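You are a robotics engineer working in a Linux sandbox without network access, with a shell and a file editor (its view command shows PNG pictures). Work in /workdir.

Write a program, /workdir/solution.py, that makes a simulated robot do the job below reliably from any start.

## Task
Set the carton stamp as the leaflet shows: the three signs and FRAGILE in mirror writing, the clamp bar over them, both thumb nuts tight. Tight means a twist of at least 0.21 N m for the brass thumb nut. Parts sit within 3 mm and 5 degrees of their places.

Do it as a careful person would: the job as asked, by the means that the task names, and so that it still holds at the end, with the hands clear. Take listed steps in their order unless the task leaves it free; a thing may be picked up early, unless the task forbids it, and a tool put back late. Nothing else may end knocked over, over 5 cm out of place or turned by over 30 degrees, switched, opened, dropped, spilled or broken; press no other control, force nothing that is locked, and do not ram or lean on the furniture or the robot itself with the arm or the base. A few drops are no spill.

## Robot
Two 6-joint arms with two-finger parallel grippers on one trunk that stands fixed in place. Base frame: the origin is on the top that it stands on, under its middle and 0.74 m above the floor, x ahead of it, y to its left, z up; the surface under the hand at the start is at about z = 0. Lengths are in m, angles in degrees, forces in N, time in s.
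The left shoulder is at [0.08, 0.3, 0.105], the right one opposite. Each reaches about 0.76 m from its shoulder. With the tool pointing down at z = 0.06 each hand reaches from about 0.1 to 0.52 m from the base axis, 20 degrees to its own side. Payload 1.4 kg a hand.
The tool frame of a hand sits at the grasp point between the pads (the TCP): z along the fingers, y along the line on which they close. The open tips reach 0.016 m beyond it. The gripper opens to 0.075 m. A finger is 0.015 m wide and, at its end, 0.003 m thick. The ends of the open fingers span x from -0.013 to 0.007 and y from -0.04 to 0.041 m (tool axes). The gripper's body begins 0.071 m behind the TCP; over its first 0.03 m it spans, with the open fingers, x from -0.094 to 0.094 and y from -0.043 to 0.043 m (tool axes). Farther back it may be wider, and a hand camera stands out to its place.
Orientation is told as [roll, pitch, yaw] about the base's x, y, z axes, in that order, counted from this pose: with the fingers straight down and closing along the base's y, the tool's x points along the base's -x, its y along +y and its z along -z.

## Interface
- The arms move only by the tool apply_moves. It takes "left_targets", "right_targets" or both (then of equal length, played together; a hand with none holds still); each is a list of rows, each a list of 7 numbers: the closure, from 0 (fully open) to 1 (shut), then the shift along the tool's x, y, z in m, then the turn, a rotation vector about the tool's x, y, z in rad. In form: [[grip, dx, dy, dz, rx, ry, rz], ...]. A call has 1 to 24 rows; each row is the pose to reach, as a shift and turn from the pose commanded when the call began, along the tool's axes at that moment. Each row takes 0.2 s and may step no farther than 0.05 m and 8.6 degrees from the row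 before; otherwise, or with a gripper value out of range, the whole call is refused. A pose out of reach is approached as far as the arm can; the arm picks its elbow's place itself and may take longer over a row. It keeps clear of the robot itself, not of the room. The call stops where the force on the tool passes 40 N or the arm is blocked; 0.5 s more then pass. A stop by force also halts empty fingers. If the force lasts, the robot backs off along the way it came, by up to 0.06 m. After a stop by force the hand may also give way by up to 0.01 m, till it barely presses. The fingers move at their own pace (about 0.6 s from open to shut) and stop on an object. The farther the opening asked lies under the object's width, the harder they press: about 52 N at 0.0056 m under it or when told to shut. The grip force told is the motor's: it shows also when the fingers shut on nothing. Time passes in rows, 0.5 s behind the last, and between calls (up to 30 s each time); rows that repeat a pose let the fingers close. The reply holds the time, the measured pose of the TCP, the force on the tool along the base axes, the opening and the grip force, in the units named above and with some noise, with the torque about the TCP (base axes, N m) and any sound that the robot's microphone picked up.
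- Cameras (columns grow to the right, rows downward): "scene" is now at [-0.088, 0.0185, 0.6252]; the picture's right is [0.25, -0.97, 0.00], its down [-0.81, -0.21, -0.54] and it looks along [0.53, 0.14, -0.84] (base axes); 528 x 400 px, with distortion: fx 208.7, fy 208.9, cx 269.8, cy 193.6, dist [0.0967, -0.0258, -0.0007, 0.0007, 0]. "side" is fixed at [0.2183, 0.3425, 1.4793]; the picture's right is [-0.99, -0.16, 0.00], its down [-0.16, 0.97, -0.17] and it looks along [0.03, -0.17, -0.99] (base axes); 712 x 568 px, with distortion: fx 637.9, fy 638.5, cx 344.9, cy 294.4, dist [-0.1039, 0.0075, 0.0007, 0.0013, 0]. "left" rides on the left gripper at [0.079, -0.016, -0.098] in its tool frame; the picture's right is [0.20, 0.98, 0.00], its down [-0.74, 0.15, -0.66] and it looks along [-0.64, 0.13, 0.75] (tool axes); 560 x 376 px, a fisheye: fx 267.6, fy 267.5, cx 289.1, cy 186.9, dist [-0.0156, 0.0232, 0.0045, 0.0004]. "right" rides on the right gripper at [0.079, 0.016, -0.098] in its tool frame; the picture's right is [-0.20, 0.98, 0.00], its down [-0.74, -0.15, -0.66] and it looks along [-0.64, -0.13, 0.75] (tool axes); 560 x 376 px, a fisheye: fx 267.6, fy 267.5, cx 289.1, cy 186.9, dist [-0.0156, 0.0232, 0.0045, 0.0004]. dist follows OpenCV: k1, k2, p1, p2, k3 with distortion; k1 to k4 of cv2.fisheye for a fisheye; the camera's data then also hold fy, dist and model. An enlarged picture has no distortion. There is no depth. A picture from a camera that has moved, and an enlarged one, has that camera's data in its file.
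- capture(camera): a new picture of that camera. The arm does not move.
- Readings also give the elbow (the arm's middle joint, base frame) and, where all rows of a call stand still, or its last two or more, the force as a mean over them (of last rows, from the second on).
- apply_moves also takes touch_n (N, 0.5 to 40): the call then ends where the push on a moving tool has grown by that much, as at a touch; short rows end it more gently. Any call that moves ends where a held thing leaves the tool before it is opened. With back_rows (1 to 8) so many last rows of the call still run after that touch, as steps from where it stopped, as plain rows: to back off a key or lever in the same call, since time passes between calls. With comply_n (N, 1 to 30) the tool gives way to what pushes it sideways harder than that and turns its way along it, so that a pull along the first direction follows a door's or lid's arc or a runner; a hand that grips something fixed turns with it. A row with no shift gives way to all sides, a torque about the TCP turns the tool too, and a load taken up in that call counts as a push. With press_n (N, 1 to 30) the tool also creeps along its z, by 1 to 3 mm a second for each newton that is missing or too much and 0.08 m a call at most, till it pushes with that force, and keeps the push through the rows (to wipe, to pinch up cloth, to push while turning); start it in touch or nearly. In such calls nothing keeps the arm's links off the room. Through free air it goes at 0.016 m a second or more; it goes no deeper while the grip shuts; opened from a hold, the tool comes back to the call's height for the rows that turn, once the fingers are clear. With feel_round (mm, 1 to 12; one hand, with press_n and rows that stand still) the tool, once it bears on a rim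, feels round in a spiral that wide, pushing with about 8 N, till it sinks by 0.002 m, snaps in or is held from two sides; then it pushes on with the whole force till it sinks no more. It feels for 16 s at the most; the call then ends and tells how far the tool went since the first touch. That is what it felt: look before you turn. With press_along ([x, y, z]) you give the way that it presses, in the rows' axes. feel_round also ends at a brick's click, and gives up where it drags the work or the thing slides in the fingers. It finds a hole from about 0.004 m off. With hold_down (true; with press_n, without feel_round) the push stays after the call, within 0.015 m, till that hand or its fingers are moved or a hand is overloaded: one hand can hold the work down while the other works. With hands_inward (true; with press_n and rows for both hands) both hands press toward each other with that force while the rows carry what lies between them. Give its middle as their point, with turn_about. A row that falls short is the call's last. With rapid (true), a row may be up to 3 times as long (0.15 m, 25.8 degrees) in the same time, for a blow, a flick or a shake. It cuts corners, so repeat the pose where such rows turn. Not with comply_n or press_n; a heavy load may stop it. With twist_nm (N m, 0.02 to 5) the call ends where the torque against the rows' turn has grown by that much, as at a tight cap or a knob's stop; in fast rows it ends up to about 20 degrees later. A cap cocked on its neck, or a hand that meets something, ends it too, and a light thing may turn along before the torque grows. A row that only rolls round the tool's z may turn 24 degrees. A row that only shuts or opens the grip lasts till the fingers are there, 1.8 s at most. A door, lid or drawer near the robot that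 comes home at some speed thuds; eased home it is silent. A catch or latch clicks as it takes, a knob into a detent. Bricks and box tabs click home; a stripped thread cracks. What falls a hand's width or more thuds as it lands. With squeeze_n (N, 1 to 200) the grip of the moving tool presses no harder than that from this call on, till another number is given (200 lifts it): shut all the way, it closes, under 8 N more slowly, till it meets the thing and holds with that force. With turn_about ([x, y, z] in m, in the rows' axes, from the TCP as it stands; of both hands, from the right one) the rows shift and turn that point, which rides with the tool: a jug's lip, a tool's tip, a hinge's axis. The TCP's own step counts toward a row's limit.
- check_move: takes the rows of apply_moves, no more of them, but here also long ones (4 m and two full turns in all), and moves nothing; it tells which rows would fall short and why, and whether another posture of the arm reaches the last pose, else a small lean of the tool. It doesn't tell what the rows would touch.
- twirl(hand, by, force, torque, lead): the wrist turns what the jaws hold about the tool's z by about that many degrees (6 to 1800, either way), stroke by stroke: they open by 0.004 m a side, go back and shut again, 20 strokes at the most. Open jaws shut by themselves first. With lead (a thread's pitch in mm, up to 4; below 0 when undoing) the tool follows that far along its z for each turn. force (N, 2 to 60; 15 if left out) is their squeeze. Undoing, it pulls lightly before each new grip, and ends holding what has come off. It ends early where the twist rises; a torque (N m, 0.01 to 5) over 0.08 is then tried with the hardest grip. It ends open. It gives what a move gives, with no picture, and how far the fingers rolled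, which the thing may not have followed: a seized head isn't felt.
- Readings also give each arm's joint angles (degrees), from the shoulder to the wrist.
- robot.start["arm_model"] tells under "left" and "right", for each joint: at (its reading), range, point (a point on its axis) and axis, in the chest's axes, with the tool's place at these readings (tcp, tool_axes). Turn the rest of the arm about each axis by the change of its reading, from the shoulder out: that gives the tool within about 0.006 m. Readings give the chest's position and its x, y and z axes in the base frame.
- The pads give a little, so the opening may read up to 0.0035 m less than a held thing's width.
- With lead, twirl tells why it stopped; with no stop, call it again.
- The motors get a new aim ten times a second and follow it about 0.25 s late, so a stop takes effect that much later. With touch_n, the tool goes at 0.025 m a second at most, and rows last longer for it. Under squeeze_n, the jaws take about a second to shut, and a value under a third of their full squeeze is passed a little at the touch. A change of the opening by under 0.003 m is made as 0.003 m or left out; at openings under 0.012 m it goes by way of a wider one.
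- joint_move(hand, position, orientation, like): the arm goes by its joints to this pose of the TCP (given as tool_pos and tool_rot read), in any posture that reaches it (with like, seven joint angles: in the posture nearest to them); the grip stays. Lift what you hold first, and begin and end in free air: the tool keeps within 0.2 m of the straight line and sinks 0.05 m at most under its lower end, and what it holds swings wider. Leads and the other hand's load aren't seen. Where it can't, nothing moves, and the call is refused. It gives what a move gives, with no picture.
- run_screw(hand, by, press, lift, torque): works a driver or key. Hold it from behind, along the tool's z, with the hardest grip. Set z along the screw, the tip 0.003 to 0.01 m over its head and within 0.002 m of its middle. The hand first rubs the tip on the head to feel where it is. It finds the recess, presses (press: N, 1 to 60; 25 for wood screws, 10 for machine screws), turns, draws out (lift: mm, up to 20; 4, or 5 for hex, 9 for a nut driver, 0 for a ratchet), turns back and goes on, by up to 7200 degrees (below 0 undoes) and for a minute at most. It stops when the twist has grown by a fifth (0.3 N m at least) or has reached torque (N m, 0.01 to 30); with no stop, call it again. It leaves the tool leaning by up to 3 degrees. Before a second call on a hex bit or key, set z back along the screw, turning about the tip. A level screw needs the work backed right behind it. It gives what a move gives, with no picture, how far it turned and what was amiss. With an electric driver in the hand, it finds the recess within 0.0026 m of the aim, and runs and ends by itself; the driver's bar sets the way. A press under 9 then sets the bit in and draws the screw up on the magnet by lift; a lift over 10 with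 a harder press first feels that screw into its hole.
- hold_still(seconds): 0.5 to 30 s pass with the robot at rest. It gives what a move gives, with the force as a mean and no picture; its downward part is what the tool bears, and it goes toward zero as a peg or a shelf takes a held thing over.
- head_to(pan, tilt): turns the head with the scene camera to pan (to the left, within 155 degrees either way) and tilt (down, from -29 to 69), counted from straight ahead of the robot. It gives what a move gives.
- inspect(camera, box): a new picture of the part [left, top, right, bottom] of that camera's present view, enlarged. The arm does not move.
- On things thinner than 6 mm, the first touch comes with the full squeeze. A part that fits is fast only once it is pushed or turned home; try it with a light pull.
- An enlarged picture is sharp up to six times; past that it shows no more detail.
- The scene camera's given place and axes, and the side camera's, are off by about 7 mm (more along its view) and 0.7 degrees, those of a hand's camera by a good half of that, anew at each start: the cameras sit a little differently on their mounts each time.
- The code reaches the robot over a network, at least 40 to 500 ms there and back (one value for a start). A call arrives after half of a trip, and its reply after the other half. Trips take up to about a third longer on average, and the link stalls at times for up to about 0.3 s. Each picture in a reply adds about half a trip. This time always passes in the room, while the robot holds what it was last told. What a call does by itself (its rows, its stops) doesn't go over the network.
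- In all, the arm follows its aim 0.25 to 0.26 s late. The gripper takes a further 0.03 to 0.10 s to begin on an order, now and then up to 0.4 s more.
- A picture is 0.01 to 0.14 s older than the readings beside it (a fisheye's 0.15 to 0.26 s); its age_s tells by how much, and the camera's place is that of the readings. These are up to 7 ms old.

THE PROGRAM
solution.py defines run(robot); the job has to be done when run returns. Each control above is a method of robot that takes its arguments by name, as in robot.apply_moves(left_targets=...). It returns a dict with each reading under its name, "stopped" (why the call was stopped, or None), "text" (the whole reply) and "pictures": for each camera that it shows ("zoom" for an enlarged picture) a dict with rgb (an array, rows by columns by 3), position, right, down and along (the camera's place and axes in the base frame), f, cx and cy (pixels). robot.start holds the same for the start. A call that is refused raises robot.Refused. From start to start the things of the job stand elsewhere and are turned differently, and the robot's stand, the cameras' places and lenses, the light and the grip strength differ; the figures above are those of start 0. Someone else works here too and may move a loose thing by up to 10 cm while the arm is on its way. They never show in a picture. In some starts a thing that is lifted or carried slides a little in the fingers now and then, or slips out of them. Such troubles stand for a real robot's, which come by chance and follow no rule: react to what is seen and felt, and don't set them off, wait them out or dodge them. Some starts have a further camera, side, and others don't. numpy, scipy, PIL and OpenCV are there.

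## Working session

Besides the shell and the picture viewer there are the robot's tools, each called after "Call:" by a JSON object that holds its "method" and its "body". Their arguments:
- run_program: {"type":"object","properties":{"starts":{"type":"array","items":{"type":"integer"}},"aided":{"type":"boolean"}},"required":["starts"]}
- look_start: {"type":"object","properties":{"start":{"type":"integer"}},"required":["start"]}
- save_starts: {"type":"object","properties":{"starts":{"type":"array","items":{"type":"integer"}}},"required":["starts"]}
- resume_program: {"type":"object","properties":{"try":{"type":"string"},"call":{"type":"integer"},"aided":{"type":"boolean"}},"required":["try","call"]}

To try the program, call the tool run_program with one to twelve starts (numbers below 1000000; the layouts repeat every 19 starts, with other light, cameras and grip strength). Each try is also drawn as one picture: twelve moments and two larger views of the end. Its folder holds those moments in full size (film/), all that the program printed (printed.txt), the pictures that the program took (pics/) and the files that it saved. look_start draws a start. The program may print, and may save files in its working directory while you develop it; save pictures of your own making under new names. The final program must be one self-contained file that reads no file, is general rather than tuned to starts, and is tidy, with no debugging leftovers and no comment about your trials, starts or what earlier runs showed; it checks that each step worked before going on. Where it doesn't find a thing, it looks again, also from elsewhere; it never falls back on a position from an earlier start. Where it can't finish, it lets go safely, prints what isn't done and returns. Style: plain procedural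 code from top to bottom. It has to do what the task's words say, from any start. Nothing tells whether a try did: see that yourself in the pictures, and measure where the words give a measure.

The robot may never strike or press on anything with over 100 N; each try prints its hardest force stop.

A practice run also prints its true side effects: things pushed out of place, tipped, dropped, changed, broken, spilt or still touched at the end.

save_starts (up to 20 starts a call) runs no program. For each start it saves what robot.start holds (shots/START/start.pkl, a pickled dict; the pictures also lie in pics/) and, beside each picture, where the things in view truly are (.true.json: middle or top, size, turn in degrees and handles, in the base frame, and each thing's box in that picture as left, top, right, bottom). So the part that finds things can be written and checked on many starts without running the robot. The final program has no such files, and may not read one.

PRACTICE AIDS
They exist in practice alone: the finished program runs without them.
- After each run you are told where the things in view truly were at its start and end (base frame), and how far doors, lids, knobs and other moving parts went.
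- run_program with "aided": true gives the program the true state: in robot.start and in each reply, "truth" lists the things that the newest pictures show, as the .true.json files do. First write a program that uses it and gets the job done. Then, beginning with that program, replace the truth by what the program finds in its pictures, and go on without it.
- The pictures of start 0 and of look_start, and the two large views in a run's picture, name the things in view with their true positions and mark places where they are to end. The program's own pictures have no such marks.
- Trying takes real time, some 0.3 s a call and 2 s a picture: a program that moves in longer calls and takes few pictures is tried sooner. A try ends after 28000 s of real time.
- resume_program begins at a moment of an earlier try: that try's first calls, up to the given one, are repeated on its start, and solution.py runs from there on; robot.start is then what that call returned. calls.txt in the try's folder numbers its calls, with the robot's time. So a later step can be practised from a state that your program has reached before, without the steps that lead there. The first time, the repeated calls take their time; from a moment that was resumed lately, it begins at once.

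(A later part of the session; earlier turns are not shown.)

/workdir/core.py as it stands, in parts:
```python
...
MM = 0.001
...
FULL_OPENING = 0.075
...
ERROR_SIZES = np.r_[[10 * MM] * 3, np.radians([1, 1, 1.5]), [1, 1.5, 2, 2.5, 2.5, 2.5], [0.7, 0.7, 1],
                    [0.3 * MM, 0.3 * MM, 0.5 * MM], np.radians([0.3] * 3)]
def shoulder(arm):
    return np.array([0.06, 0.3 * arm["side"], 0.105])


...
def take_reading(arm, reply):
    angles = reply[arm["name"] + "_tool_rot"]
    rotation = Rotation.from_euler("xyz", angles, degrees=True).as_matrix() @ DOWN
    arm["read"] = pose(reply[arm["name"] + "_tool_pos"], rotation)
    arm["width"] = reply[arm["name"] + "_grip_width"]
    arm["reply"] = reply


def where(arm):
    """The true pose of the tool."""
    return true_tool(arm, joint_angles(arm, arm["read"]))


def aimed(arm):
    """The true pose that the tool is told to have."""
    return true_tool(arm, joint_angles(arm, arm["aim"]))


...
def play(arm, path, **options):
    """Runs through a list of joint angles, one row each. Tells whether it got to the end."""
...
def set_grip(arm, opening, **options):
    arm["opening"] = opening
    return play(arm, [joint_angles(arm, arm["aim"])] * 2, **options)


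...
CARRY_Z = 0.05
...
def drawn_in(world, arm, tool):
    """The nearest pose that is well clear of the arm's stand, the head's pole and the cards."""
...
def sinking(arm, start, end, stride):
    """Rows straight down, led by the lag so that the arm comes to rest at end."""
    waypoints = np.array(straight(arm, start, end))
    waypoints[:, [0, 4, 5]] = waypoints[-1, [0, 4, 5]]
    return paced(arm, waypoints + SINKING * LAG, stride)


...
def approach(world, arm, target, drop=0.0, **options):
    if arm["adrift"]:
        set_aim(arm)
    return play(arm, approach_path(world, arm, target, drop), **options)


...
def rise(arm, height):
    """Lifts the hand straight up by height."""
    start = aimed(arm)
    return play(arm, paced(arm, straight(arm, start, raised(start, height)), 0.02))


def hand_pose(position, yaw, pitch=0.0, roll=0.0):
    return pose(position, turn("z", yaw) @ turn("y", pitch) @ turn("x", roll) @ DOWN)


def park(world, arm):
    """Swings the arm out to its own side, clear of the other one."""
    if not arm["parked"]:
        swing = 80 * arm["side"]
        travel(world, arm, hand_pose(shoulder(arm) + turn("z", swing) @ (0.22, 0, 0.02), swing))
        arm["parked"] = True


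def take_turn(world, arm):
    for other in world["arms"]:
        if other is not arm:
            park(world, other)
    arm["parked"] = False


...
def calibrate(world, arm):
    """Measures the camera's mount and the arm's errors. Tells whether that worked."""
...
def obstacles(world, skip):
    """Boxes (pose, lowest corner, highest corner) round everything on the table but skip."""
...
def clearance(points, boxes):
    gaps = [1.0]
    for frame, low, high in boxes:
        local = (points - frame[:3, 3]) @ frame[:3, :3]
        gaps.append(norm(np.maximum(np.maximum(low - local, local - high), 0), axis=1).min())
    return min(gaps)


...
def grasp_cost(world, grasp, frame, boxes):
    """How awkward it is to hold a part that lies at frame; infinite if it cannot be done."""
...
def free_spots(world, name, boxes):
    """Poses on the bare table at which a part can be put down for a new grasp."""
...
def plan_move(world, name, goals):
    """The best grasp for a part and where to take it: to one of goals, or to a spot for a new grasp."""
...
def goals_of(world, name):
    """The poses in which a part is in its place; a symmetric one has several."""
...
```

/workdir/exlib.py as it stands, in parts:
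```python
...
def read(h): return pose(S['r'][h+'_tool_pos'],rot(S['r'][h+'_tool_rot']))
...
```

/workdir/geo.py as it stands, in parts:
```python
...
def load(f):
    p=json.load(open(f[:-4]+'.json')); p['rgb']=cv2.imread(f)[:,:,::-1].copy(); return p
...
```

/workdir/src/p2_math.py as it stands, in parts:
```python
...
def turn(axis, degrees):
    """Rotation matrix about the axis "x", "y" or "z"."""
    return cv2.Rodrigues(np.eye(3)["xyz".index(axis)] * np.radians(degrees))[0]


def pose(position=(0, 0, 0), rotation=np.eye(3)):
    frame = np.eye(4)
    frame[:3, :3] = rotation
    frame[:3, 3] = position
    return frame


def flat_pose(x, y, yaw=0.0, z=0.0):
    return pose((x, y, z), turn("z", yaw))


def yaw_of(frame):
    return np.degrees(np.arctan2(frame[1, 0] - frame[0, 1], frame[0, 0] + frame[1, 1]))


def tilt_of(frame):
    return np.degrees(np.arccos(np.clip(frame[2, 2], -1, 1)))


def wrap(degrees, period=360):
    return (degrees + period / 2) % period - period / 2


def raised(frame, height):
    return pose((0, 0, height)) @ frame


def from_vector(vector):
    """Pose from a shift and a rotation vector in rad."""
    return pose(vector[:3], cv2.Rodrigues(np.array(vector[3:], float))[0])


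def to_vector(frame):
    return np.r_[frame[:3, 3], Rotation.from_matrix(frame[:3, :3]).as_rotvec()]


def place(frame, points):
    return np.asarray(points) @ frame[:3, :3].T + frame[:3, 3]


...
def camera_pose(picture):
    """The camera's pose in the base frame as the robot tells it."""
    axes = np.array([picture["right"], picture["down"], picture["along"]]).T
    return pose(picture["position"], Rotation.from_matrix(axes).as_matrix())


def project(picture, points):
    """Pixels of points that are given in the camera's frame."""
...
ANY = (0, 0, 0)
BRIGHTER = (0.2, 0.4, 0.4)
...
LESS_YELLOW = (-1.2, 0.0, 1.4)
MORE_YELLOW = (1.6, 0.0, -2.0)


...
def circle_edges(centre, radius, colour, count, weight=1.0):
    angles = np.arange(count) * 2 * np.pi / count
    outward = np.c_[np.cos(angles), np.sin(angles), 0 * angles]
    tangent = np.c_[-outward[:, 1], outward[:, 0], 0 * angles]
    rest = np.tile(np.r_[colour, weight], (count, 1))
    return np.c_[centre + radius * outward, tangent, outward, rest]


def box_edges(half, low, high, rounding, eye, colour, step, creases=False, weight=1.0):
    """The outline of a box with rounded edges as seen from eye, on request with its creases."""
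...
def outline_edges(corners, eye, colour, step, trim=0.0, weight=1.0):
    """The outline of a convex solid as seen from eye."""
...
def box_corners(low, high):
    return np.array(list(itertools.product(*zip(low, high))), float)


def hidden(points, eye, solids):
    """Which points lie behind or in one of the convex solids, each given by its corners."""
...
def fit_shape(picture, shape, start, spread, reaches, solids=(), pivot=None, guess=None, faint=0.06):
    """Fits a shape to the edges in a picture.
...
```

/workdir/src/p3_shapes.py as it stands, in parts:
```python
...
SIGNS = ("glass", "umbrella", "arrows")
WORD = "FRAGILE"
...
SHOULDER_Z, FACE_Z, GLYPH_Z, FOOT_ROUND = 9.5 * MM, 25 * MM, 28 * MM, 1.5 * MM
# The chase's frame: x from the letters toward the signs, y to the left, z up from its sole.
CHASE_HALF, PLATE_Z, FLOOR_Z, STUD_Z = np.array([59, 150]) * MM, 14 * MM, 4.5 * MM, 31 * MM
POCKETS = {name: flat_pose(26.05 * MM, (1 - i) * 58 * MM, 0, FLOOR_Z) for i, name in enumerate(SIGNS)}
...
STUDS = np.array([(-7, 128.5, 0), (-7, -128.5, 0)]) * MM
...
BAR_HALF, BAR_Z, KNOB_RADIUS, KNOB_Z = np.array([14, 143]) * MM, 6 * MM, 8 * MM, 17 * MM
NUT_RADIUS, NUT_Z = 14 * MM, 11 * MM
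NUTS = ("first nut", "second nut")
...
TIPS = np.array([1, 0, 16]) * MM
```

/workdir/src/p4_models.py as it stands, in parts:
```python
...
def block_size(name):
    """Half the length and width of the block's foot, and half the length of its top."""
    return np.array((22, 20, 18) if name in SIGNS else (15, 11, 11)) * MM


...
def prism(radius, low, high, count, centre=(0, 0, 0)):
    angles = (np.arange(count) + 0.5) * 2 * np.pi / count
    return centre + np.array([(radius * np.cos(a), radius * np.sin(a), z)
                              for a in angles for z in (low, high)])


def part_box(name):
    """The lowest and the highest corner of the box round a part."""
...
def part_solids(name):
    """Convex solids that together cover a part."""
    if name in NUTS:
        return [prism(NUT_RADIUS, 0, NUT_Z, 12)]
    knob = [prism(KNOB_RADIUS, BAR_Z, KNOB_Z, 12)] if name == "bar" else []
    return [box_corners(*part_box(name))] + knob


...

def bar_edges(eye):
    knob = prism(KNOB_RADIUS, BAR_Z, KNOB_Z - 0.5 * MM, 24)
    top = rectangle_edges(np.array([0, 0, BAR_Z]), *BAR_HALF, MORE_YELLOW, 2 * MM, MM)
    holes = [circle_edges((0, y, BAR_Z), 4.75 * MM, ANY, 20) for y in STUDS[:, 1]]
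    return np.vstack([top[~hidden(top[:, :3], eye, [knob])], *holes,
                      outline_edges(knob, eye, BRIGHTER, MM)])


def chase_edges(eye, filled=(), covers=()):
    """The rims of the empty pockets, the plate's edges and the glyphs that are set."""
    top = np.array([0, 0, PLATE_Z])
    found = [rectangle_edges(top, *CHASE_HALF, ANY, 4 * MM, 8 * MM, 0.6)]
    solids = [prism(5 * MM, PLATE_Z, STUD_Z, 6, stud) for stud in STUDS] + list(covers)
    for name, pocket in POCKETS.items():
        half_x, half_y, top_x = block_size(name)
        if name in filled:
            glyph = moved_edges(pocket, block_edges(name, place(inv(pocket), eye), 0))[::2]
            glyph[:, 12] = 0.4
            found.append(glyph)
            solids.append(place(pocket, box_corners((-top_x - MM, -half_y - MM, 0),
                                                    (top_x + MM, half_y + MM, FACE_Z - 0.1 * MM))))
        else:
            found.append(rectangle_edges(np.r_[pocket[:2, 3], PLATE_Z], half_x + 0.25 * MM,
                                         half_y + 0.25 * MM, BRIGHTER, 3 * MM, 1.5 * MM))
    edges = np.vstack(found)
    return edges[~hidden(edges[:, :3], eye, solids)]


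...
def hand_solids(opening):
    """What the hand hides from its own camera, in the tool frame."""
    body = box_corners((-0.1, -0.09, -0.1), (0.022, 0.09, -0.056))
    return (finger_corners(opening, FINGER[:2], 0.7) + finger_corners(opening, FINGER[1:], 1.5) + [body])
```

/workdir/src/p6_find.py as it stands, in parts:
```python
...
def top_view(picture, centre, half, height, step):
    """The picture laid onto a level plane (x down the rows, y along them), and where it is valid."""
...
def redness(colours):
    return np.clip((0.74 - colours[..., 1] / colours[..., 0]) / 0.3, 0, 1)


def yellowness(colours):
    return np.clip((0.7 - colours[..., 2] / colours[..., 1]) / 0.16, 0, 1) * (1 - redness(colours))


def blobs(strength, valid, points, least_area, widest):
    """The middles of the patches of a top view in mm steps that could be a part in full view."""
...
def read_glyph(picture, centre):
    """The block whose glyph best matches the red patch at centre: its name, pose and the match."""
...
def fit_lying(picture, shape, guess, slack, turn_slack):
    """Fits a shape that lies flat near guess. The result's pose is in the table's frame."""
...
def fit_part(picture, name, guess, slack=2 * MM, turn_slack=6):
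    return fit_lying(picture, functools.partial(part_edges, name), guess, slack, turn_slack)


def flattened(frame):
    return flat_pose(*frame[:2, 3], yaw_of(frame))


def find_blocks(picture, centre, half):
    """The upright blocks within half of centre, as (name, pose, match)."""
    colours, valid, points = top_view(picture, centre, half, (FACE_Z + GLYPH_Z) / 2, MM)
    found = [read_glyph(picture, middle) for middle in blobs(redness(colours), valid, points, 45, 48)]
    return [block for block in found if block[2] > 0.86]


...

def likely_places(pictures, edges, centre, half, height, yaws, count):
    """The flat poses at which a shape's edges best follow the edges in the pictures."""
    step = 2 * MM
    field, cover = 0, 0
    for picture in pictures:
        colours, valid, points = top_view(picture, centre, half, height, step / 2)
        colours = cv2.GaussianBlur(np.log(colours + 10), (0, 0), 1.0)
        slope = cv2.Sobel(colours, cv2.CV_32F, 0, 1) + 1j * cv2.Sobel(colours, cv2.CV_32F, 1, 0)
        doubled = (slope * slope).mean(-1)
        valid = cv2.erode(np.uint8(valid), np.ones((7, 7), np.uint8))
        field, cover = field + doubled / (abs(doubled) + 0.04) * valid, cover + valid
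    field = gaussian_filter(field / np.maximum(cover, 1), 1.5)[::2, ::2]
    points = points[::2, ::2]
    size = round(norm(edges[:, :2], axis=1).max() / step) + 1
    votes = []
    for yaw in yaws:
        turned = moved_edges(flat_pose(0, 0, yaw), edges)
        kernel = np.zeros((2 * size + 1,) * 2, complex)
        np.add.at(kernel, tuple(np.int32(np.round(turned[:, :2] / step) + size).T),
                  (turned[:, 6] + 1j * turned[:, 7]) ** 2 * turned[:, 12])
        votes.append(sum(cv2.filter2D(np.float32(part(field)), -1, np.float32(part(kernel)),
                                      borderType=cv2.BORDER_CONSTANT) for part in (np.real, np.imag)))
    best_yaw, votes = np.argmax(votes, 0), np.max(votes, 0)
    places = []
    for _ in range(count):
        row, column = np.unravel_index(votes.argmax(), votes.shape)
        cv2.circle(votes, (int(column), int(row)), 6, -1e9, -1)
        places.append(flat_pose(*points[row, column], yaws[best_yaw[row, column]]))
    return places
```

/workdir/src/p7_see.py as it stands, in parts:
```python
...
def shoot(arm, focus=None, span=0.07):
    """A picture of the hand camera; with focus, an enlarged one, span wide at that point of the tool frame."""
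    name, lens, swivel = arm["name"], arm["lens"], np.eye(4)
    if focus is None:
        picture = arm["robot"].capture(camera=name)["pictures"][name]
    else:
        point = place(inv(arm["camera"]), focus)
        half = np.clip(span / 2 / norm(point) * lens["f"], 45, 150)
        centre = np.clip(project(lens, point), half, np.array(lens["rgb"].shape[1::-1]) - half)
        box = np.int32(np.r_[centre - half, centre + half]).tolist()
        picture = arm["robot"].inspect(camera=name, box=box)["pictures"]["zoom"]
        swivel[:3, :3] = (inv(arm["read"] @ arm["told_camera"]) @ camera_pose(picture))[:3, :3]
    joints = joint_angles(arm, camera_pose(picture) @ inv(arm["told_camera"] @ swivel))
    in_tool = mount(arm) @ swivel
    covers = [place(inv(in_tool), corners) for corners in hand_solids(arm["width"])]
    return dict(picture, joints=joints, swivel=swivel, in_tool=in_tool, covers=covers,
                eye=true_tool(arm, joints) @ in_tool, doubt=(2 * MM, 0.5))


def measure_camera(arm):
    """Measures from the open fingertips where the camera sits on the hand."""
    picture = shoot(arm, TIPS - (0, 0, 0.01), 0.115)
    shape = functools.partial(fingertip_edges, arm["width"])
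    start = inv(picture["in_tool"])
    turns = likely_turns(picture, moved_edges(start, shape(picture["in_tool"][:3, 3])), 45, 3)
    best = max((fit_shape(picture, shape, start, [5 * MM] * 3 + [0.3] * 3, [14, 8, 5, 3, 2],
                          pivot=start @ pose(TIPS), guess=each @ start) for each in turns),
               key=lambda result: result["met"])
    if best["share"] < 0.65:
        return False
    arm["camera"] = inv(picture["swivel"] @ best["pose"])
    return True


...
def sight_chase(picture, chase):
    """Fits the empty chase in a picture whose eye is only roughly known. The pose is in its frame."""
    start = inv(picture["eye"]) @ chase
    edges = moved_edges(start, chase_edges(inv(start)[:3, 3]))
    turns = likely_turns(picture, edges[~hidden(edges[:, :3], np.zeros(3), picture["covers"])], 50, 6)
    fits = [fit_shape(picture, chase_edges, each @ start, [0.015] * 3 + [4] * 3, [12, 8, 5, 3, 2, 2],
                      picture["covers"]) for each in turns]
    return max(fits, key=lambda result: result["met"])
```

```bash
cd /workdir && python3 - <<'P'
import re
s=open('src/p3_shapes.py').read(); s=s.replace('14 * MM, 4.5 * MM, 31 * MM','14 * MM, 5 * MM, 31 * MM'); open('src/p3_shapes.py','w').write(s)
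s=open('src/p2_math.py').read(); s=s.replace('MORE_YELLOW = (1.6, 0.0, -2.0)\n',''); open('src/p2_math.py','w').write(s)
s=open('src/p4_models.py').read()
a=s.index('def bar_edges'); b=s.index('def chase_edges')
s=s[:a]+'''def bar_edges(eye):
    knob = prism(KNOB_RADIUS, BAR_Z, KNOB_Z - 0.5 * MM, 24)
    flat = box_edges(BAR_HALF, 0, BAR_Z, 0, eye, ANY, 3 * MM, True)
    holes = [circle_edges((0, y, BAR_Z), 4.75 * MM, ANY, 24) for y in STUDS[:, 1]]
    return np.vstack([flat[~hidden(flat[:, :3], eye, [knob])], *holes,
                      outline_edges(knob, eye, BRIGHTER, MM)])


'''+s[b:]
open('src/p4_models.py','w').write(s)
s=open('src/p6_find.py').read()
a=s.index('def find_blocks'); b=s.index('def likely_places')
s=s[:a]+'''def red_patches(picture, centre, half):
    colours, valid, points = top_view(picture, centre, half, (FACE_Z + GLYPH_Z) / 2, MM)
    return blobs(redness(colours), valid, points, 45, 48)


def yellow_patches(picture, centre, half):
    colours, valid, points = top_view(picture, centre, half, 0.7 * NUT_Z, MM)
    return blobs(yellowness(colours), valid, points, 250, 52)


def block_at(picture, centre):
    """The name and pose of the upright block whose glyph is the red patch at centre, or None."""
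    name, frame, match = read_glyph(picture, centre)
    return (name, frame) if match > 0.87 else None


def nut_at(picture, centre):
    """The pose of the nut that lies flat at centre, or None."""
    best = most_met(fit_part(picture, NUTS[0], flat_pose(*centre, yaw), 3 * MM, 10) for yaw in (0, 15))
    return best["pose"] if best["share"] > 0.5 and best["met"] > 45 else None


def bar_near(picture, guess):
    """The best fit of the bar within a few mm of guess."""
    return most_met(fit_part(picture, "bar", guess @ pose((across * MM, 0, 0)), 4 * MM, 2) for across in (-4, 0, 4))


'''+s[b:]
s=s.replace('''def flattened(''','''def most_met(results):
    return max(results, key=lambda result: result["met"])


def flattened(''')
open('src/p6_find.py','w').write(s)
s=open('src/p7_see.py').read()
s=s.replace('''    best = max((fit_shape(picture, shape, start, [5 * MM] * 3 + [0.3] * 3, [14, 8, 5, 3, 2],
                          pivot=start @ pose(TIPS), guess=each @ start) for each in turns),
               key=lambda result: result["met"])''','''    best = most_met(fit_shape(picture, shape, start, [5 * MM] * 3 + [0.3] * 3, [14, 8, 5, 3, 2],
                              pivot=start @ pose(TIPS), guess=each @ start) for each in turns)''')
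s=s.replace('''    fits = [fit_shape(picture, chase_edges, each @ start, [0.015] * 3 + [4] * 3, [12, 8, 5, 3, 2, 2],
                      picture["covers"]) for each in turns]
    return max(fits, key=lambda result: result["met"])''','''    return most_met(fit_shape(picture, chase_edges, each @ start, [0.015] * 3 + [4] * 3, [12, 8, 5, 3, 2, 2],
                              picture["covers"]) for each in turns)''')
s=s.replace('''    covers = [place(inv(in_tool), corners) for corners in hand_solids(arm["width"])]
''','''    solids = hand_solids(arm["width"])
    if arm["holds"] and focus is None:
        solids += [place(arm["held"], corners) for corners in part_solids(arm["holds"])]
    covers = [place(inv(in_tool), corners) for corners in solids]
''')
open('src/p7_see.py','w').write(s)
P
cat > src/p9_survey.py <<'P'
# ---------------------------------------------------------------- keeping track of the parts

TABLE_CENTRE, TABLE_HALF = np.array([0.3, 0.0]), np.array([0.3, 0.76])


def known_at(world, point, reach):
    return [name for name, frame in world["parts"].items() if norm(frame[:2, 3] - point) < reach]


def note_nut(world, frame, wanted):
    """Files a nut that lies in a new place under the wanted name, or one that is still missing."""
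    names = [name for name in NUTS if name not in world["parts"]]
    if names:
        world["parts"][wanted if wanted in names else names[0]] = frame


def scan(world, picture, centre, half, wanted=None):
    """Notes the blocks and nuts in a picture that lie where none was known."""
    for middle in red_patches(picture, centre, half):
        block = None if known_at(world, middle, 0.02) else block_at(picture, middle)
        if block and block[0] not in world["done"]:
            world["parts"][block[0]] = block[1]
    for middle in yellow_patches(picture, centre, half):
        frame = None if known_at(world, middle, 0.022) else nut_at(picture, middle)
        if frame is not None:
            note_nut(world, frame, wanted)


def head_zoom(world, corners):
    """An enlarged picture of the head camera that shows these points."""
    whole = world["head"]
    pixels = project(whole, place(inv(camera_pose(whole)), corners))
    size = np.array(whole["rgb"].shape[1::-1])
    low = np.clip(pixels.min(0), 0, size - 40)
    box = np.int32(np.r_[low, np.clip(pixels.max(0) + 1, low + 40, size)]).tolist()
    picture = world["robot"].inspect(camera="scene", box=box)["pictures"]["zoom"]
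    return dict(picture, eye=camera_pose(picture), covers=[], doubt=(8 * MM, 0.7))


def head_search(world, name, pictures):
    """Finds the chase or the bar in the head camera's pictures and measures it in a closer one."""
    if name == "chase":
        shape, height, yaws = functools.partial(chase_edges, filled=filled(world)), PLATE_Z, range(-180, 180, 3)
    else:
        shape, height, yaws = bar_edges, BAR_Z, range(-90, 90, 2)
    low, high = part_box(name)
    for guess in likely_places(pictures, shape(np.array([0, 0, 9])), TABLE_CENTRE, TABLE_HALF, height, yaws, 6):
        picture = head_zoom(world, place(guess, box_corners(low - 0.02, high + 0.02)))
        result = bar_near(picture, guess) if name == "bar" else fit_lying(picture, shape, guess, 5 * MM, 3)
        print("head", name, round(result["share"], 2), (result["pose"][:3, 3] * 1e3).round(), round(yaw_of(result["pose"]), 1))  # DEV
        if result["share"] > 0.55:
            return flattened(result["pose"])
    return None


def survey(world, wanted=None, pan=0):
    """Goes over the whole table with the head camera while both arms stand aside."""
    for arm in world["arms"]:
        park(world, arm)
    world["robot"].head_to(pan=pan, tilt=55)
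    world["head"] = world["robot"].capture(camera="scene")["pictures"]["scene"]
    half, pictures = TABLE_HALF / (2, 6) + 0.03, []
    for cell in itertools.product((-1 / 2, 1 / 2), np.arange(-5, 6, 2) / 6):
        centre = TABLE_CENTRE + cell * TABLE_HALF
        pictures.append(head_zoom(world, box_corners(np.r_[centre - half, 0], np.r_[centre + half, GLYPH_Z])))
        scan(world, pictures[-1], centre, half, wanted)
    if wanted == "chase":
        world["chase"] = head_search(world, "chase", pictures)
    if "bar" not in world["parts"]:
        frame = head_search(world, "bar", pictures)
        if frame is not None:
            world["parts"]["bar"] = frame


def bar_in(picture, centre):
    """The pose of the bar if it lies near centre in a hand camera's picture, or None."""
    guesses = likely_places([picture], bar_edges(np.array([0, 0, 9])), centre, (0.28, 0.28), BAR_Z, range(-90, 90, 2), 3)
    best = most_met(bar_near(picture, guess) for guess in guesses)
    print("bar_in", round(best["share"], 2), round(best["met"]))  # DEV
    return best["pose"] if best["share"] > 0.5 and best["met"] > 200 else None


def lookouts(world, around=None):
    """Hand poses that look over the table, each with its arm and the point in view, nearest to around first."""
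    found = []
    for arm in world["arms"]:
        for swing, radius, pitch in itertools.product((95, 55, 15, -25, -65), (0.2, 0.33), (0,)):
            swing *= arm["side"]
            tool = hand_pose(shoulder(arm) + turn("z", swing) @ (radius, 0, 0), swing, 12 if radius < 0.3 else -12)
            found.append((arm, drawn_in(world, arm, tool), (shoulder(arm) + turn("z", swing) @ (radius + 0.04, 0, 0))[:2]))
    return found if around is None else sorted(found, key=lambda entry: norm(entry[2] - around))


def sweep(world, wanted, views):
    """Looks for a part with the hand cameras."""
    for arm, tool, centre in views:
        if wanted in world["parts"]:
            break
        take_turn(world, arm)
        arm["opening"] = FULL_OPENING
        approach(world, arm, tool)
        picture = shoot(arm)
        scan(world, picture, centre, (0.2, 0.2), wanted)
        frame = bar_in(picture, centre) if wanted == "bar" else None
        if frame is not None:
            world["parts"]["bar"] = frame
    return wanted in world["parts"]


def search(world, wanted):
    """Looks for a part near where it was last, then with the head camera, then everywhere."""
    last = world["lost"].pop(wanted, None)
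    print("search", wanted, last)  # DEV
    if last is not None:
        if sweep(world, wanted, lookouts(world, last)[:2]):
            return True
        survey(world, wanted)
    if sweep(world, wanted, lookouts(world, last)):
        return True
    world["parts"] = {name: world["parts"][name] for name in world["done"]}
    survey(world, wanted, 10)
    return sweep(world, wanted, lookouts(world, last))


def lose(world, name, near):
    world["parts"].pop(name, None)
    world["lost"][name] = near[:2, 3]
P
cat > src/pb_steps.py <<'P'
# ---------------------------------------------------------------- picking up and putting down


def filled(world):
    return [name for name in world["done"] if name in POCKETS]


def look_at_part(world, arm, name):
    """Measures a part that should lie below the hand, and notes what lies round it."""
    guess = world["parts"][name]
    lose(world, name, guess)
    picture = shoot(arm)
    scan(world, picture, guess[:2, 3], (0.14, 0.14), name)
    frame = bar_in(picture, guess[:2, 3]) if name == "bar" else world["parts"].get(name)
    if frame is None:
        return False
    world["parts"][name] = frame
    if name != "bar" and norm(frame[:2, 3] - guess[:2, 3]) < 0.03:
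        frame = fit_part(picture, name, frame, 3 * MM)["pose"]
        picture = shoot(arm, place(inv(where(arm)) @ frame, (0, 0, 0.012)), 0.075)
        result = fit_part(picture, name, frame, 1.5 * MM, 3)
        print("look", name, round(result["share"], 2), ((result["pose"] - guess)[:3, 3] * 1e3).round(1), round(tilt_of(result["pose"]), 1))  # DEV
        if result["share"] < 0.3:
            lose(world, name, guess)
            return False
        world["parts"][name] = result["pose"]
    return True


def measure_held(arm):
    """Measures how the held part sits in the hand. Tells whether it is still there."""
    name, held = arm["holds"], arm["held"]
    picture = shoot(arm) if name == "bar" else shoot(arm, place(held, (0, 0, 0.012)), 0.075)
    to_camera = inv(picture["in_tool"])
    covers = [place(to_camera, corners) for corners in hand_solids(arm["width"])]
    reaches = [8, 5, 3, 2, 2] if name == "bar" else [20, 12, 7, 4, 2.5, 2]
    result = fit_shape(picture, functools.partial(part_edges, name), to_camera @ held,
                       [3 * MM, MM, 3 * MM, 2, 5, 2], reaches, covers, pivot=to_camera @ pose(TIPS))
    print("held", name, round(result["share"], 2), (to_vector(picture["in_tool"] @ result["pose"] @ inv(held)) * [1e3, 1e3, 1e3, 57.3, 57.3, 57.3]).round(1))  # DEV
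    if result["share"] > 0.3:
        arm["held"] = picture["in_tool"] @ result["pose"]
    return result["share"] > 0.3


def still_holds(arm):
    return arm["width"] > arm["grasp"]["width"] - 4 * MM


def held_pose(arm):
    return where(arm) @ arm["held"]


def let_go(arm):
    """Opens the fingers just enough and lifts them clear."""
    arm["holds"] = None
    set_grip(arm, arm["grasp"]["width"] + 7 * MM)
    rise(arm, max(0.055 - place(aimed(arm), TIPS)[2], 0.005))


def pick(world, name, grasp):
    """Looks at a part, takes it and lifts it. Tells whether the hand now holds it."""
    arm, planned = grasp["arm"], flattened(world["parts"][name])
    take_turn(world, arm)
    arm["opening"] = min(grasp["opening"] + 0.02, FULL_OPENING)
    approach(world, arm, raised(planned @ grasp["tool"], 0.055))
    if not look_at_part(world, arm, name):
        return False
    frame = world["parts"][name]
    period = 180 if name in ("I", "bar") else 30 if name in NUTS else 360
    twist = yaw_of(inv(planned) @ frame)
    frame = frame @ flat_pose(0, 0, wrap(twist, period) - twist)
    world["parts"][name] = frame
    if (norm(frame[:2, 3] - planned[:2, 3]) > 0.025 or abs(wrap(twist, period)) > 16
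            or grasp_cost(world, grasp, frame, obstacles(world, name)) == np.inf):
        return False
    target = frame @ grasp["tool"]
    arm["opening"] = grasp["opening"]
    approach(world, arm, target, 0.045)
    miss = place(where(arm), TIPS) - place(target, TIPS)
    arm["grasp"] = grasp
    if norm(miss) < 4 * MM:
        arm["holds"], arm["held"] = name, inv(where(arm)) @ frame
        arm["held"][1, 3] = inv(grasp["tool"])[1, 3]
        set_grip(arm, 0)
    print("grasp", (miss * 1e3).round(1), arm["width"])  # DEV
    if arm["holds"] and -3.5 * MM < arm["width"] - grasp["width"] < 1.5 * MM:
        rise(arm, CARRY_Z + 4 * MM - frame[2, 3])
        if still_holds(arm) and measure_held(arm):
            return True
        print("LOST after lift", arm["width"], arm["reply"]["stopped"])  # DEV
        if still_holds(arm):
            approach(world, arm, raised(target, -MM), 0.03)
    let_go(arm)
    return False


def carry_over(world, arm, goal):
    """Brings the held part over goal. Tells whether it is still held."""
    for _ in range(3):
        arrived = approach(world, arm, raised(goal, CARRY_Z - goal[2, 3]) @ inv(arm["held"]))
        if arrived or not still_holds(arm):
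            break
    return still_holds(arm) and measure_held(arm)


def put_down(world, arm, spot=None):
    """Puts the held part on the bare table, at spot if that is free."""
    name = arm["holds"]
    for _ in range(3):
        boxes = obstacles(world, name)
        if spot is None:
            here = held_pose(arm)[:2, 3]
            spots = sorted(((cost + 10 * norm(each[:2, 3] - here), each) for cost, each in free_spots(world, name, boxes)), key=cheapest)
            spot = next(each for _, each in spots if grasp_cost(world, arm["grasp"], each, boxes) < 2)
        if not carry_over(world, arm, spot) and not still_holds(arm):
            break
        scan(world, shoot(arm), spot[:2, 3], (0.1, 0.1))
        if clearance(place(spot, box_corners(*part_box(name))), obstacles(world, name)) > 6 * MM:
            approach(world, arm, raised(spot, -2 * MM) @ inv(arm["held"]), CARRY_Z)
            if held_pose(arm)[2, 3] < 5 * MM:
                break
            rise(arm, CARRY_Z)
        spot = None
    world["parts"][name] = flattened(held_pose(arm))
    let_go(arm)


# ---------------------------------------------------------------- setting the parts


def look_at_chase(world, arm):
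    """The chase's pose as this arm sees it from where it is, or None."""
    picture = shoot(arm)
    to_camera = inv(picture["eye"])
    covers = [place(inv(world["chase"]) @ world["parts"][name], corners)
              for name in world["done"] if name not in POCKETS for corners in part_solids(name)]
    shape = functools.partial(chase_edges, filled=filled(world), covers=covers)
    result = fit_shape(picture, shape, to_camera @ world["chase"], [2 * MM, 2 * MM, MM, 0.25, 0.25, 0.5],
                       [6, 4, 3, 2, 2], picture["covers"], pivot=to_camera @ flat_pose(*where(arm)[:2, 3]))
    seen = picture["eye"] @ result["pose"]
    print("chase", round(result["share"], 2), round(result["met"]), (to_vector(inv(world["chase"]) @ seen) * [1e3, 1e3, 1e3, 57.3, 57.3, 57.3]).round(2))  # DEV
    return seen if result["share"] > 0.4 else None


def fitting_points(name):
    """The points of a part's sole that have to meet their places."""
    if name in POCKETS:
        return np.array([block_size(name) * (1, 1, 0), block_size(name) * (-1, -1, 0)])
    return STUDS * (0, 1, 0) if name == "bar" else np.zeros((1, 3))


def misses(arm, goal):
    points = fitting_points(arm["holds"])
    return place(held_pose(arm), points) - place(goal, points)


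def line_up(world, arm, goal, height, drop):
    """Lets the held part down to height above goal until it comes to rest within a hair of the line."""
    aim = raised(goal, height)
    for attempt in range(5):
        approach(world, arm, aim @ inv(arm["held"]), drop)
        miss = misses(arm, raised(goal, height))
        print("  line", (miss * 1e3).round(1).tolist())  # DEV
        if not still_holds(arm) or norm(miss[:, :2], axis=1).max() < (0.7 + 0.1 * attempt) * MM:
            break
        aim = aim @ from_vector(-0.4 * to_vector(inv(raised(goal, height)) @ held_pose(arm)))
        if attempt < 4:
            rise(arm, drop)
    return aim


def insert(world, arm, goal):
    """Lowers the held part into its pocket or onto its studs. Tells whether it went down."""
    name = arm["holds"]
    rim = PLATE_Z if name in POCKETS else STUD_Z
    seat = raised(goal, STUD_Z - 1.5 * MM - goal[2, 3]) if name in NUTS else goal
    for attempt in range(8):
        if not carry_over(world, arm, goal):
            return False
        chase = look_at_chase(world, arm)
        if chase is None:
            return False
        nudge = flat_pose(*turn("z", 120 * attempt)[:2, 0] * (attempt // 2) * 0.5 * MM)
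        target = chase @ inv(world["chase"]) @ seat @ nudge
        height = rim + 3.5 * MM - seat[2, 3]
        aim = line_up(world, arm, target, height, 0.025)
        tool = aim @ inv(arm["held"])
        play(arm, sinking(arm, tool, raised(tool, -height - 3 * MM), 3 * MM))
        print("  sunk", (misses(arm, target) * 1e3).round(1).tolist(), arm["reply"][arm["name"] + "_force"], arm["reply"]["stopped"])  # DEV
        if not still_holds(arm):
            return False
        if misses(arm, target)[:, 2].max() < 2.5 * MM:
            return True
        rise(arm, CARRY_Z - seat[2, 3])
    return False


def set_part(world, name):
    """Finds a part and sets it in its place, by way of a new grasp where need be."""
    for _ in range(10):
        if name not in world["parts"] and not search(world, name):
            return False
        grasp, goal = plan_move(world, name, goals_of(world, name))
        if grasp is None:
            print("NO PLAN", name, world["parts"][name][:2, 3])  # DEV
            lose(world, name, world["parts"][name])
            continue
        arm = grasp["arm"]
        print("PLAN", name, arm["reply"]["clock"], arm["name"], grasp["yaw"], grasp["lean"], goal[:3, 3].round(3))  # DEV
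        if not pick(world, name, grasp):
            continue
        if goal[2, 3] == 0:
            put_down(world, arm, goal)
        elif insert(world, arm, goal):
            let_go(arm)
            world["parts"][name] = goal
            return True
        elif still_holds(arm):
            put_down(world, arm)
        else:
            print("LOST", name, arm["reply"]["stopped"])  # DEV
            lose(world, name, held_pose(arm))
            let_go(arm)
    return False
P
cat > src/pz_run.py <<'P'
# ---------------------------------------------------------------- the job


def new_arm(robot, name, side):
    lens = robot.start["pictures"][name]
    arm = dict(robot=robot, name=name, side=side, lens=lens, opening=FULL_OPENING, adrift=True, parked=False,
               holds=None, errors=np.zeros(len(ERROR_SIZES)), from_world=np.eye(4))
    take_reading(arm, robot.start)
    arm["aim"] = arm["read"]
    arm["camera"] = arm["told_camera"] = inv(arm["read"]) @ camera_pose(lens)
    return arm


def new_world(robot):
    return dict(robot=robot, arms=[new_arm(robot, "left", 1), new_arm(robot, "right", -1)],
                parts={}, lost={}, done=[], chase=None, back=0.46)
P
./build.sh; cat >> xp.py <<'P'
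def dump(w,f='state.pkl'):
    strip=lambda d:{k:v for k,v in d.items() if k not in('robot','grasp','reply')}
    pickle.dump(dict(strip(w),arms=[strip(a) for a in w['arms']]),open(f,'wb'))
def undump(robot,f):
    w=pickle.load(open(f,'rb')); w['robot']=robot
    for a in w['arms']: a['robot']=robot; a['reply']=robot.start
    return w
def mark(w,tag):
    w['robot'].hold_still(seconds=.5); dump(w,f'state_{tag}.pkl')
P
cat > solution.py <<'P'
import sys; sys.path.insert(0,'/workdir')
from xp import *
def run(robot):
    w=new_world(robot); survey(w,'chase'); print({k:(v[:2,3]*1e3).round().tolist() for k,v in w['parts'].items()})
    w['back']=w['chase'][0,3]+.135
    for a in w['arms']: print(calibrate(w,a))
    for n in [*SIGNS,*WORD,'bar']:
        if n=='bar': mark(w,'bar')
        if set_part(w,n): w['done'].append(n)
    mark(w,'nuts'); print(w['done'])
P
```

```text
(no output)
```

Call:
{"method": "run_program", "body": {"starts": [2,0], "aided": true}}

```text
start 2: the program ran to its end; ended at 703 s after 326 calls; force stops 0; side effects: none; picture: runs/016_start2/film.png
truly, at the start (base frame, m): letter f type block middle [0.231, 0.063, 0.014], turned -172.0 degrees; letter r type block middle [0.526, -0.166, 0.014], turned -178.0 degrees; letter a type block middle [0.081, 0.007, 0.014], turned -176.0 degrees; letter g type block middle [0.138, 0.154, 0.014], turned 59.0 degrees; letter i type block middle [0.308, 0.195, 0.014], turned 80.0 degrees; letter l type block middle [0.14, -0.157, 0.014], turned -122.0 degrees; letter e type block middle [0.451, 0.0, 0.014], turned 3.0 degrees; arrows type block middle [0.291, -0.563, 0.014], turned 176.0 degrees; umbrella type block middle [0.198, -0.289, 0.014], turned 10.0 degrees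; glass type block middle [0.204, -0.406, 0.014], turned -88.0 degrees; clamp bar middle [0.419, -0.234, 0.009], turned -91.0 degrees; brass thumb nut middle [0.344, -0.432, 0.006], turned 50.0 degrees; brass thumb nut middle [0.517, -0.049, 0.006], turned 180.0 degrees; letter k type block middle [0.407, 0.21, 0.014], turned -90.0 degrees; iron type chase middle [0.327, -0.15, 0.015], turned -90.0 degrees; letter p type block middle [0.275, 0.144, 0.014], turned 0.0 degrees
truly, at the end (base frame, m): letter f type block middle [0.294, -0.226, 0.019], turned -90.0 degrees; letter r type block middle [0.294, -0.201, 0.019], turned -89.0 degrees; letter a type block middle [0.294, -0.176, 0.019], turned -90.0 degrees; letter g type block middle [0.294, -0.15, 0.019], turned -90.0 degrees; letter i type block middle [0.294, -0.125, 0.019], turned -90.0 degrees; letter l type block middle [0.294, -0.099, 0.019], turned -90.0 degrees; letter e type block middle [0.294, -0.074, 0.019], turned -90.0 degrees; arrows type block middle [0.353, -0.208, 0.019], turned -90.0 degrees; umbrella type block middle [0.353, -0.15, 0.019], turned -90.0 degrees; glass type block middle [0.353, -0.092, 0.019], turned -90.0 degrees; clamp bar middle [0.321, -0.15, 0.023], turned -90.0 degrees; brass thumb nut middle [0.344, -0.432, 0.006], turned 50.0 degrees; brass thumb nut middle [0.517, -0.049, 0.006], turned 180.0 degrees; iron type chase middle [0.327, -0.15, 0.015], turned -90.0 degrees; letter p type block middle [0.275, 0.144, 0.014], turned 0.0 degrees; letter k type block middle [0.407, 0.21, 0.014], turned -90.0 degrees
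5  0.01]
search G [0.19 0.04]
PLAN G 436.7 right 90 0.0 [ 0.29 -0.15  0.01]
look G 0.37 [-0.1 -0.9  1.9] 0.6
grasp [-1.2  1.5  1.1] 0.0207
held G 0.44 [ 0.3  0.3  0.3 -0.   1.6  0.2]
held G 0.55 [ 0.1 -0.1  0.2  0.1  0.1  0.1]
chase 0.7 114 [-0.42 -0.43 -0.14  0.05 -0.08  0.05]
  line [[0.5, 1.7, -1.3], [0.5, 1.6, -1.3]]
  line [[0.4, 1.0, 0.1], [0.4, 1.1, -0.0]]
  line [[-0.9, 0.5, 0.0], [-0.8, 0.4, 0.2]]
  line [[0.1, -0.2, 0.7], [0.0, -0.1, 0.6]]
  sunk [[-0.0, -0.3, -0.2], [-0.1, -0.2, -0.2]] [-0.2, 0.3, 4.1] None
PLAN I 424.1 left 270 20.0 [ 0.29 -0.12  0.01]
look I 0.37 [-4.6  0.8  0.1] 1.0
grasp [-0.1 -0.5 -1.1] 0.0211
held I 0.41 [-0.7 -0.1 -2.  -0.4  1.2 -0.1]
held I 0.29 [ 1.3 -0.  -1.1  2.  -2.   0.5]
held I 0.39 [ 0.2  0.  -0.  -0.2 -0.2 -0.1]
PLAN I 488.9 right 90 0.0 [ 0.29 -0.12  0.01]
look I 0.4 [-0.2 -1.4  0.1] 0.4
grasp [-0.4  1.5  0.4] 0.0211
held I 0.45 [-0.2  0.2 -0.7  0.3  0.8  0.2]
held I 0.58 [ 0.1  0.1  0.1 -0.   0.2  0. ]
chase 0.64 107 [-0.43 -0.32 -0.12  0.12 -0.02  0.11]
  line [[0.1, 1.2, -0.7], [0.1, 1.2, -0.6]]
  line [[-0.4, 0.9, -1.3], [-0.5, 1.0, -1.2]]
  line [[-0.5, 0.4, -0.6], [-0.4, 0.2, -0.7]]
  sunk [[-0.0, -0.0, 0.1], [0.0, -0.1, 0.1]] [0.9, 1.0, 4.4] None
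PLAN L 576.4 right 90 12.0 [ 0.29 -0.1   0.01]
look L 0.43 [-3.5 -0.2  0.7] 0.2
grasp [-1.1  0.7 -0.3] 0.0211
held L 0.55 [ 0.3  0.4 -0.9  0.4 -0.2  0.1]
held L 0.71 [ 0.1 -0.  -0.2  0.   0.  -0. ]
chase 0.67 95 [-1.33 -1.43  0.68  0.04 -0.04  0.15]
  line [[-0.0, 0.9, -0.4], [-0.1, 0.9, -0.3]]
  line [[-0.5, 0.1, -0.1], [-0.6, 0.2, -0.3]]
  sunk [[0.5, 0.1, 0.2], [0.4, 0.2, 0.2]] [2.3, 2.8, 4.4] None
PLAN E 533.2 left 270 20.0 [ 0.29 -0.07  0.01]
look E 0.47 [-5.9  1.1  0.2] 0.7
grasp [-0.4 -0.7  1.8] 0.0207
held E 0.44 [-0.4  0.4  0.   0.5  2.  -0.2]
held E 0.33 [ 2.1 -0.5 -2.6  0.5 -2.7 -0.1]
chase 0.54 60 [-0.83  0.98 -0.16  0.    0.05 -0.1 ]
  line [[-0.6, -0.1, -0.5], [-0.6, 0.0, -0.4]]
  sunk [[-0.9, 0.3, 1.9], [-0.9, 0.4, 1.9]] [1.5, -0.6, 5.0] None
PLAN bar 616.6 right 0 10.0 [ 0.32 -0.15  0.01]
bar_in 0.65 271
grasp [-0.2  1.1 -0.8] 0.0148
held bar 0.63 [ 0.4  0.4 -0.8  0.1 -0.3  0.1]
held bar 0.76 [ 0.1  0.  -0.1 -0.  -0.1 -0. ]
chase 0.67 123 [-0.46  0.37 -0.04  0.08 -0.09  0.03]
  line [[-1.8, 1.1, -4.0], [-1.2, 1.1, -2.9]]
  line [[-0.8, 0.6, -0.7], [-1.0, 0.6, 0.0]]
  line [[-0.3, -0.5, -0.9], [-0.3, -0.5, -1.0]]
  sunk [[0.4, 0.0, 0.0], [0.7, 0.0, 0.3]] [0.7, 1.0, 3.5] None
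['glass', 'umbrella', 'arrows', 'F', 'R', 'A', 'G', 'I', 'L', 'E', 'bar']

start 0: the program ran to its end; ended at 728 s after 384 calls; force stops 0; side effects: none; picture: runs/016_start0/film.png
truly, at the start (base frame, m): letter f type block middle [0.148, 0.128, 0.014], turned -49.0 degrees; letter r type block middle [0.13, 0.456, 0.014], turned 25.0 degrees; letter a type block middle [0.195, 0.023, 0.014], turned 166.0 degrees; letter g type block middle [0.347, 0.342, 0.014], turned 139.0 degrees; letter i type block middle [0.323, 0.413, 0.014], turned -68.0 degrees; letter l type block middle [0.272, 0.543, 0.014], turned 63.0 degrees; letter e type block middle [0.176, 0.076, 0.014], turned -52.0 degrees; arrows type block middle [0.393, -0.163, 0.014], turned -64.0 degrees; umbrella type block middle [0.349, -0.242, 0.014], turned -53.0 degrees; glass type block middle [0.468, -0.153, 0.014], turned 13.0 degrees; clamp bar middle [0.441, 0.171, 0.009], turned -99.0 degrees; brass thumb nut middle [0.286, -0.329, 0.006], turned 134.0 degrees; brass thumb nut middle [0.195, -0.188, 0.006], turned -70.0 degrees; letter k type block middle [0.407, 0.41, 0.014], turned -90.0 degrees; letter p type block middle [0.275, 0.344, 0.014], turned 0.0 degrees; carton stamp leaflet middle [0.635, 0.263, 0.133], turned -99.0 degrees
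truly, at the end (base frame, m): letter f type block middle [0.294, -0.026, 0.019], turned -90.0 degrees; letter r type block middle [0.294, -0.001, 0.019], turned -90.0 degrees; letter a type block middle [0.294, 0.025, 0.019], turned -90.0 degrees; letter g type block middle [0.294, 0.05, 0.019], turned -90.0 degrees; letter i type block middle [0.294, 0.076, 0.019], turned -90.0 degrees; letter l type block middle [0.294, 0.101, 0.019], turned -90.0 degrees; letter e type block middle [0.294, 0.126, 0.019], turned -90.0 degrees; arrows type block middle [0.353, -0.008, 0.019], turned -90.0 degrees; umbrella type block middle [0.353, 0.05, 0.019], turned -90.0 degrees; glass type block middle [0.353, 0.108, 0.019], turned -90.0 degrees; clamp bar middle [0.32, 0.051, 0.023], turned -90.0 degrees; brass thumb nut middle [0.286, -0.329, 0.006], turned 134.0 degrees; brass thumb nut middle [0.195, -0.188, 0.006], turned -70.0 degrees; iron type chase middle [0.327, 0.05, 0.015], turned -90.0 degrees; letter p type block middle [0.275, 0.344, 0.014], turned 0.0 degrees; letter k type block middle [0.407, 0.41, 0.014], turned -90.0 degrees
2], [0.6, 0.2, -0.1]]
  sunk [[0.8, -0.4, -0.3], [0.8, -0.5, -0.2]] [0.4, -0.2, 4.2] None
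PLAN I 507.7 left 270 0.0 [0.28 0.08 0.01]
look I 0.44 [-1.4  0.3  1.5] 0.4
grasp [-0.4 -0.2 -1.6] 0.021
held I 0.52 [-1.2  0.8 -0.5 -0.2  1.5 -0.4]
held I 0.63 [ 0.8 -0.7 -0.6  0.3 -0.1  0.3]
chase 0.78 135 [-0.47  0.94  0.17  0.02 -0.05 -0.09]
  line [[0.4, -0.9, -0.6], [0.3, -0.8, -0.5]]
  line [[-0.5, -0.8, -0.1], [-0.5, -0.7, -0.0]]
  line [[0.4, 0.6, -0.1], [0.4, 0.6, -0.2]]
  sunk [[0.5, 0.1, -0.3], [0.5, 0.1, -0.5]] [2.1, -0.8, 4.8] None
PLAN L 543.7 left 270 0.0 [0.28 0.1  0.01]
look L 0.39 [-3.   0.4  3.6] 0.7
grasp [ 0.3  0.2 -0.8] 0.0211
held L 0.31 [ 2.9  0.2 -1.4  0.  -0.2 -0.4]
held L 0.53 [-0.9  0.5  1.7 -0.7  0.8 -0.2]
chase 0.75 95 [-0.3   0.94  0.25  0.04 -0.04 -0.02]
  line [[-0.4, -0.5, -1.7], [-0.5, -0.4, -1.7]]
  sunk [[-1.0, -0.7, 7.0], [-1.0, -0.6, 6.9]] [2.4, -2.3, 10.0] None
held L 0.53 [ 0.9 -0.1 -1.5  0.9 -0.3  0.4]
chase 0.76 97 [-0.23  1.02  0.28  0.04 -0.05 -0.02]
  line [[-1.0, -0.3, -2.5], [-0.9, -0.4, -2.4]]
  line [[-0.3, 0.5, -3.1], [-0.3, 0.4, -3.1]]
  sunk [[0.5, -0.4, 0.5], [0.5, -0.3, 0.3]] [0.1, 0.9, 5.3] None
PLAN E 590.4 left 270 0.0 [0.28 0.13 0.01]
look E 0.46 [-1.7  0.3  0.4] 0.3
grasp [-0.7  0.1 -1.4] 0.0
PLAN E 602.1 left 270 0.0 [0.28 0.13 0.01]
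PLAN E 605.0 left 270 0.0 [0.28 0.13 0.01]
look E 0.41 [ 1.   0.6 -0.1] 0.2
grasp [-1.6 -0.6 -1.8] 0.0211
held E 0.44 [-1.3  1.   0.4  0.3  1.4  0. ]
held E 0.53 [ 0.4 -0.  -0.1 -0.2  0.2 -0.2]
chase 0.67 65 [-0.13  0.87 -0.12  0.03 -0.06 -0.01]
  line [[-0.9, -0.2, -2.1], [-0.9, -0.2, -2.1]]
  line [[-0.4, -0.7, -0.6], [-0.5, -0.6, -0.5]]
  line [[0.9, -0.3, -0.4], [0.9, -0.4, -0.5]]
  line [[-0.1, 0.0, -0.1], [-0.1, 0.0, -0.1]]
  sunk [[0.7, -0.7, -0.5], [0.7, -0.7, -0.6]] [1.6, -0.6, 5.3] None
search bar None
bar_in 0.11 31
bar_in 0.12 42
bar_in 0.14 46
bar_in 0.1 36
bar_in 0.17 42
bar_in 0.5 116
bar_in 0.33 109
bar_in 0.56 230
PLAN bar 685.4 left 0 10.0 [0.31 0.05 0.01]
bar_in 0.55 230
grasp [ 0.2 -1.2 -0.1] 0.0149
held bar 0.5 [ 0.3 -0.7  0.1 -0.6 -0.4 -0.1]
held bar 0.74 [ 0.3 -0.2 -0.3 -0.1 -0.4 -0.1]
chase 0.68 133 [-0.04  0.45  0.15  0.04 -0.09  0.05]
  line [[-0.8, 1.1, -2.5], [-1.8, 1.1, -3.2]]
  line [[0.4, 0.5, -2.7], [1.1, 0.5, -3.5]]
  line [[-1.1, 0.9, -1.1], [-1.3, 0.9, -1.4]]
  line [[-0.7, -0.0, -0.4], [-0.6, -0.0, 0.2]]
  sunk [[-0.4, 0.0, 0.1], [-0.3, 0.0, 0.7]] [0.2, -0.2, 3.1] None
['glass', 'umbrella', 'arrows', 'F', 'R', 'A', 'G', 'I', 'L', 'E', 'bar']
```

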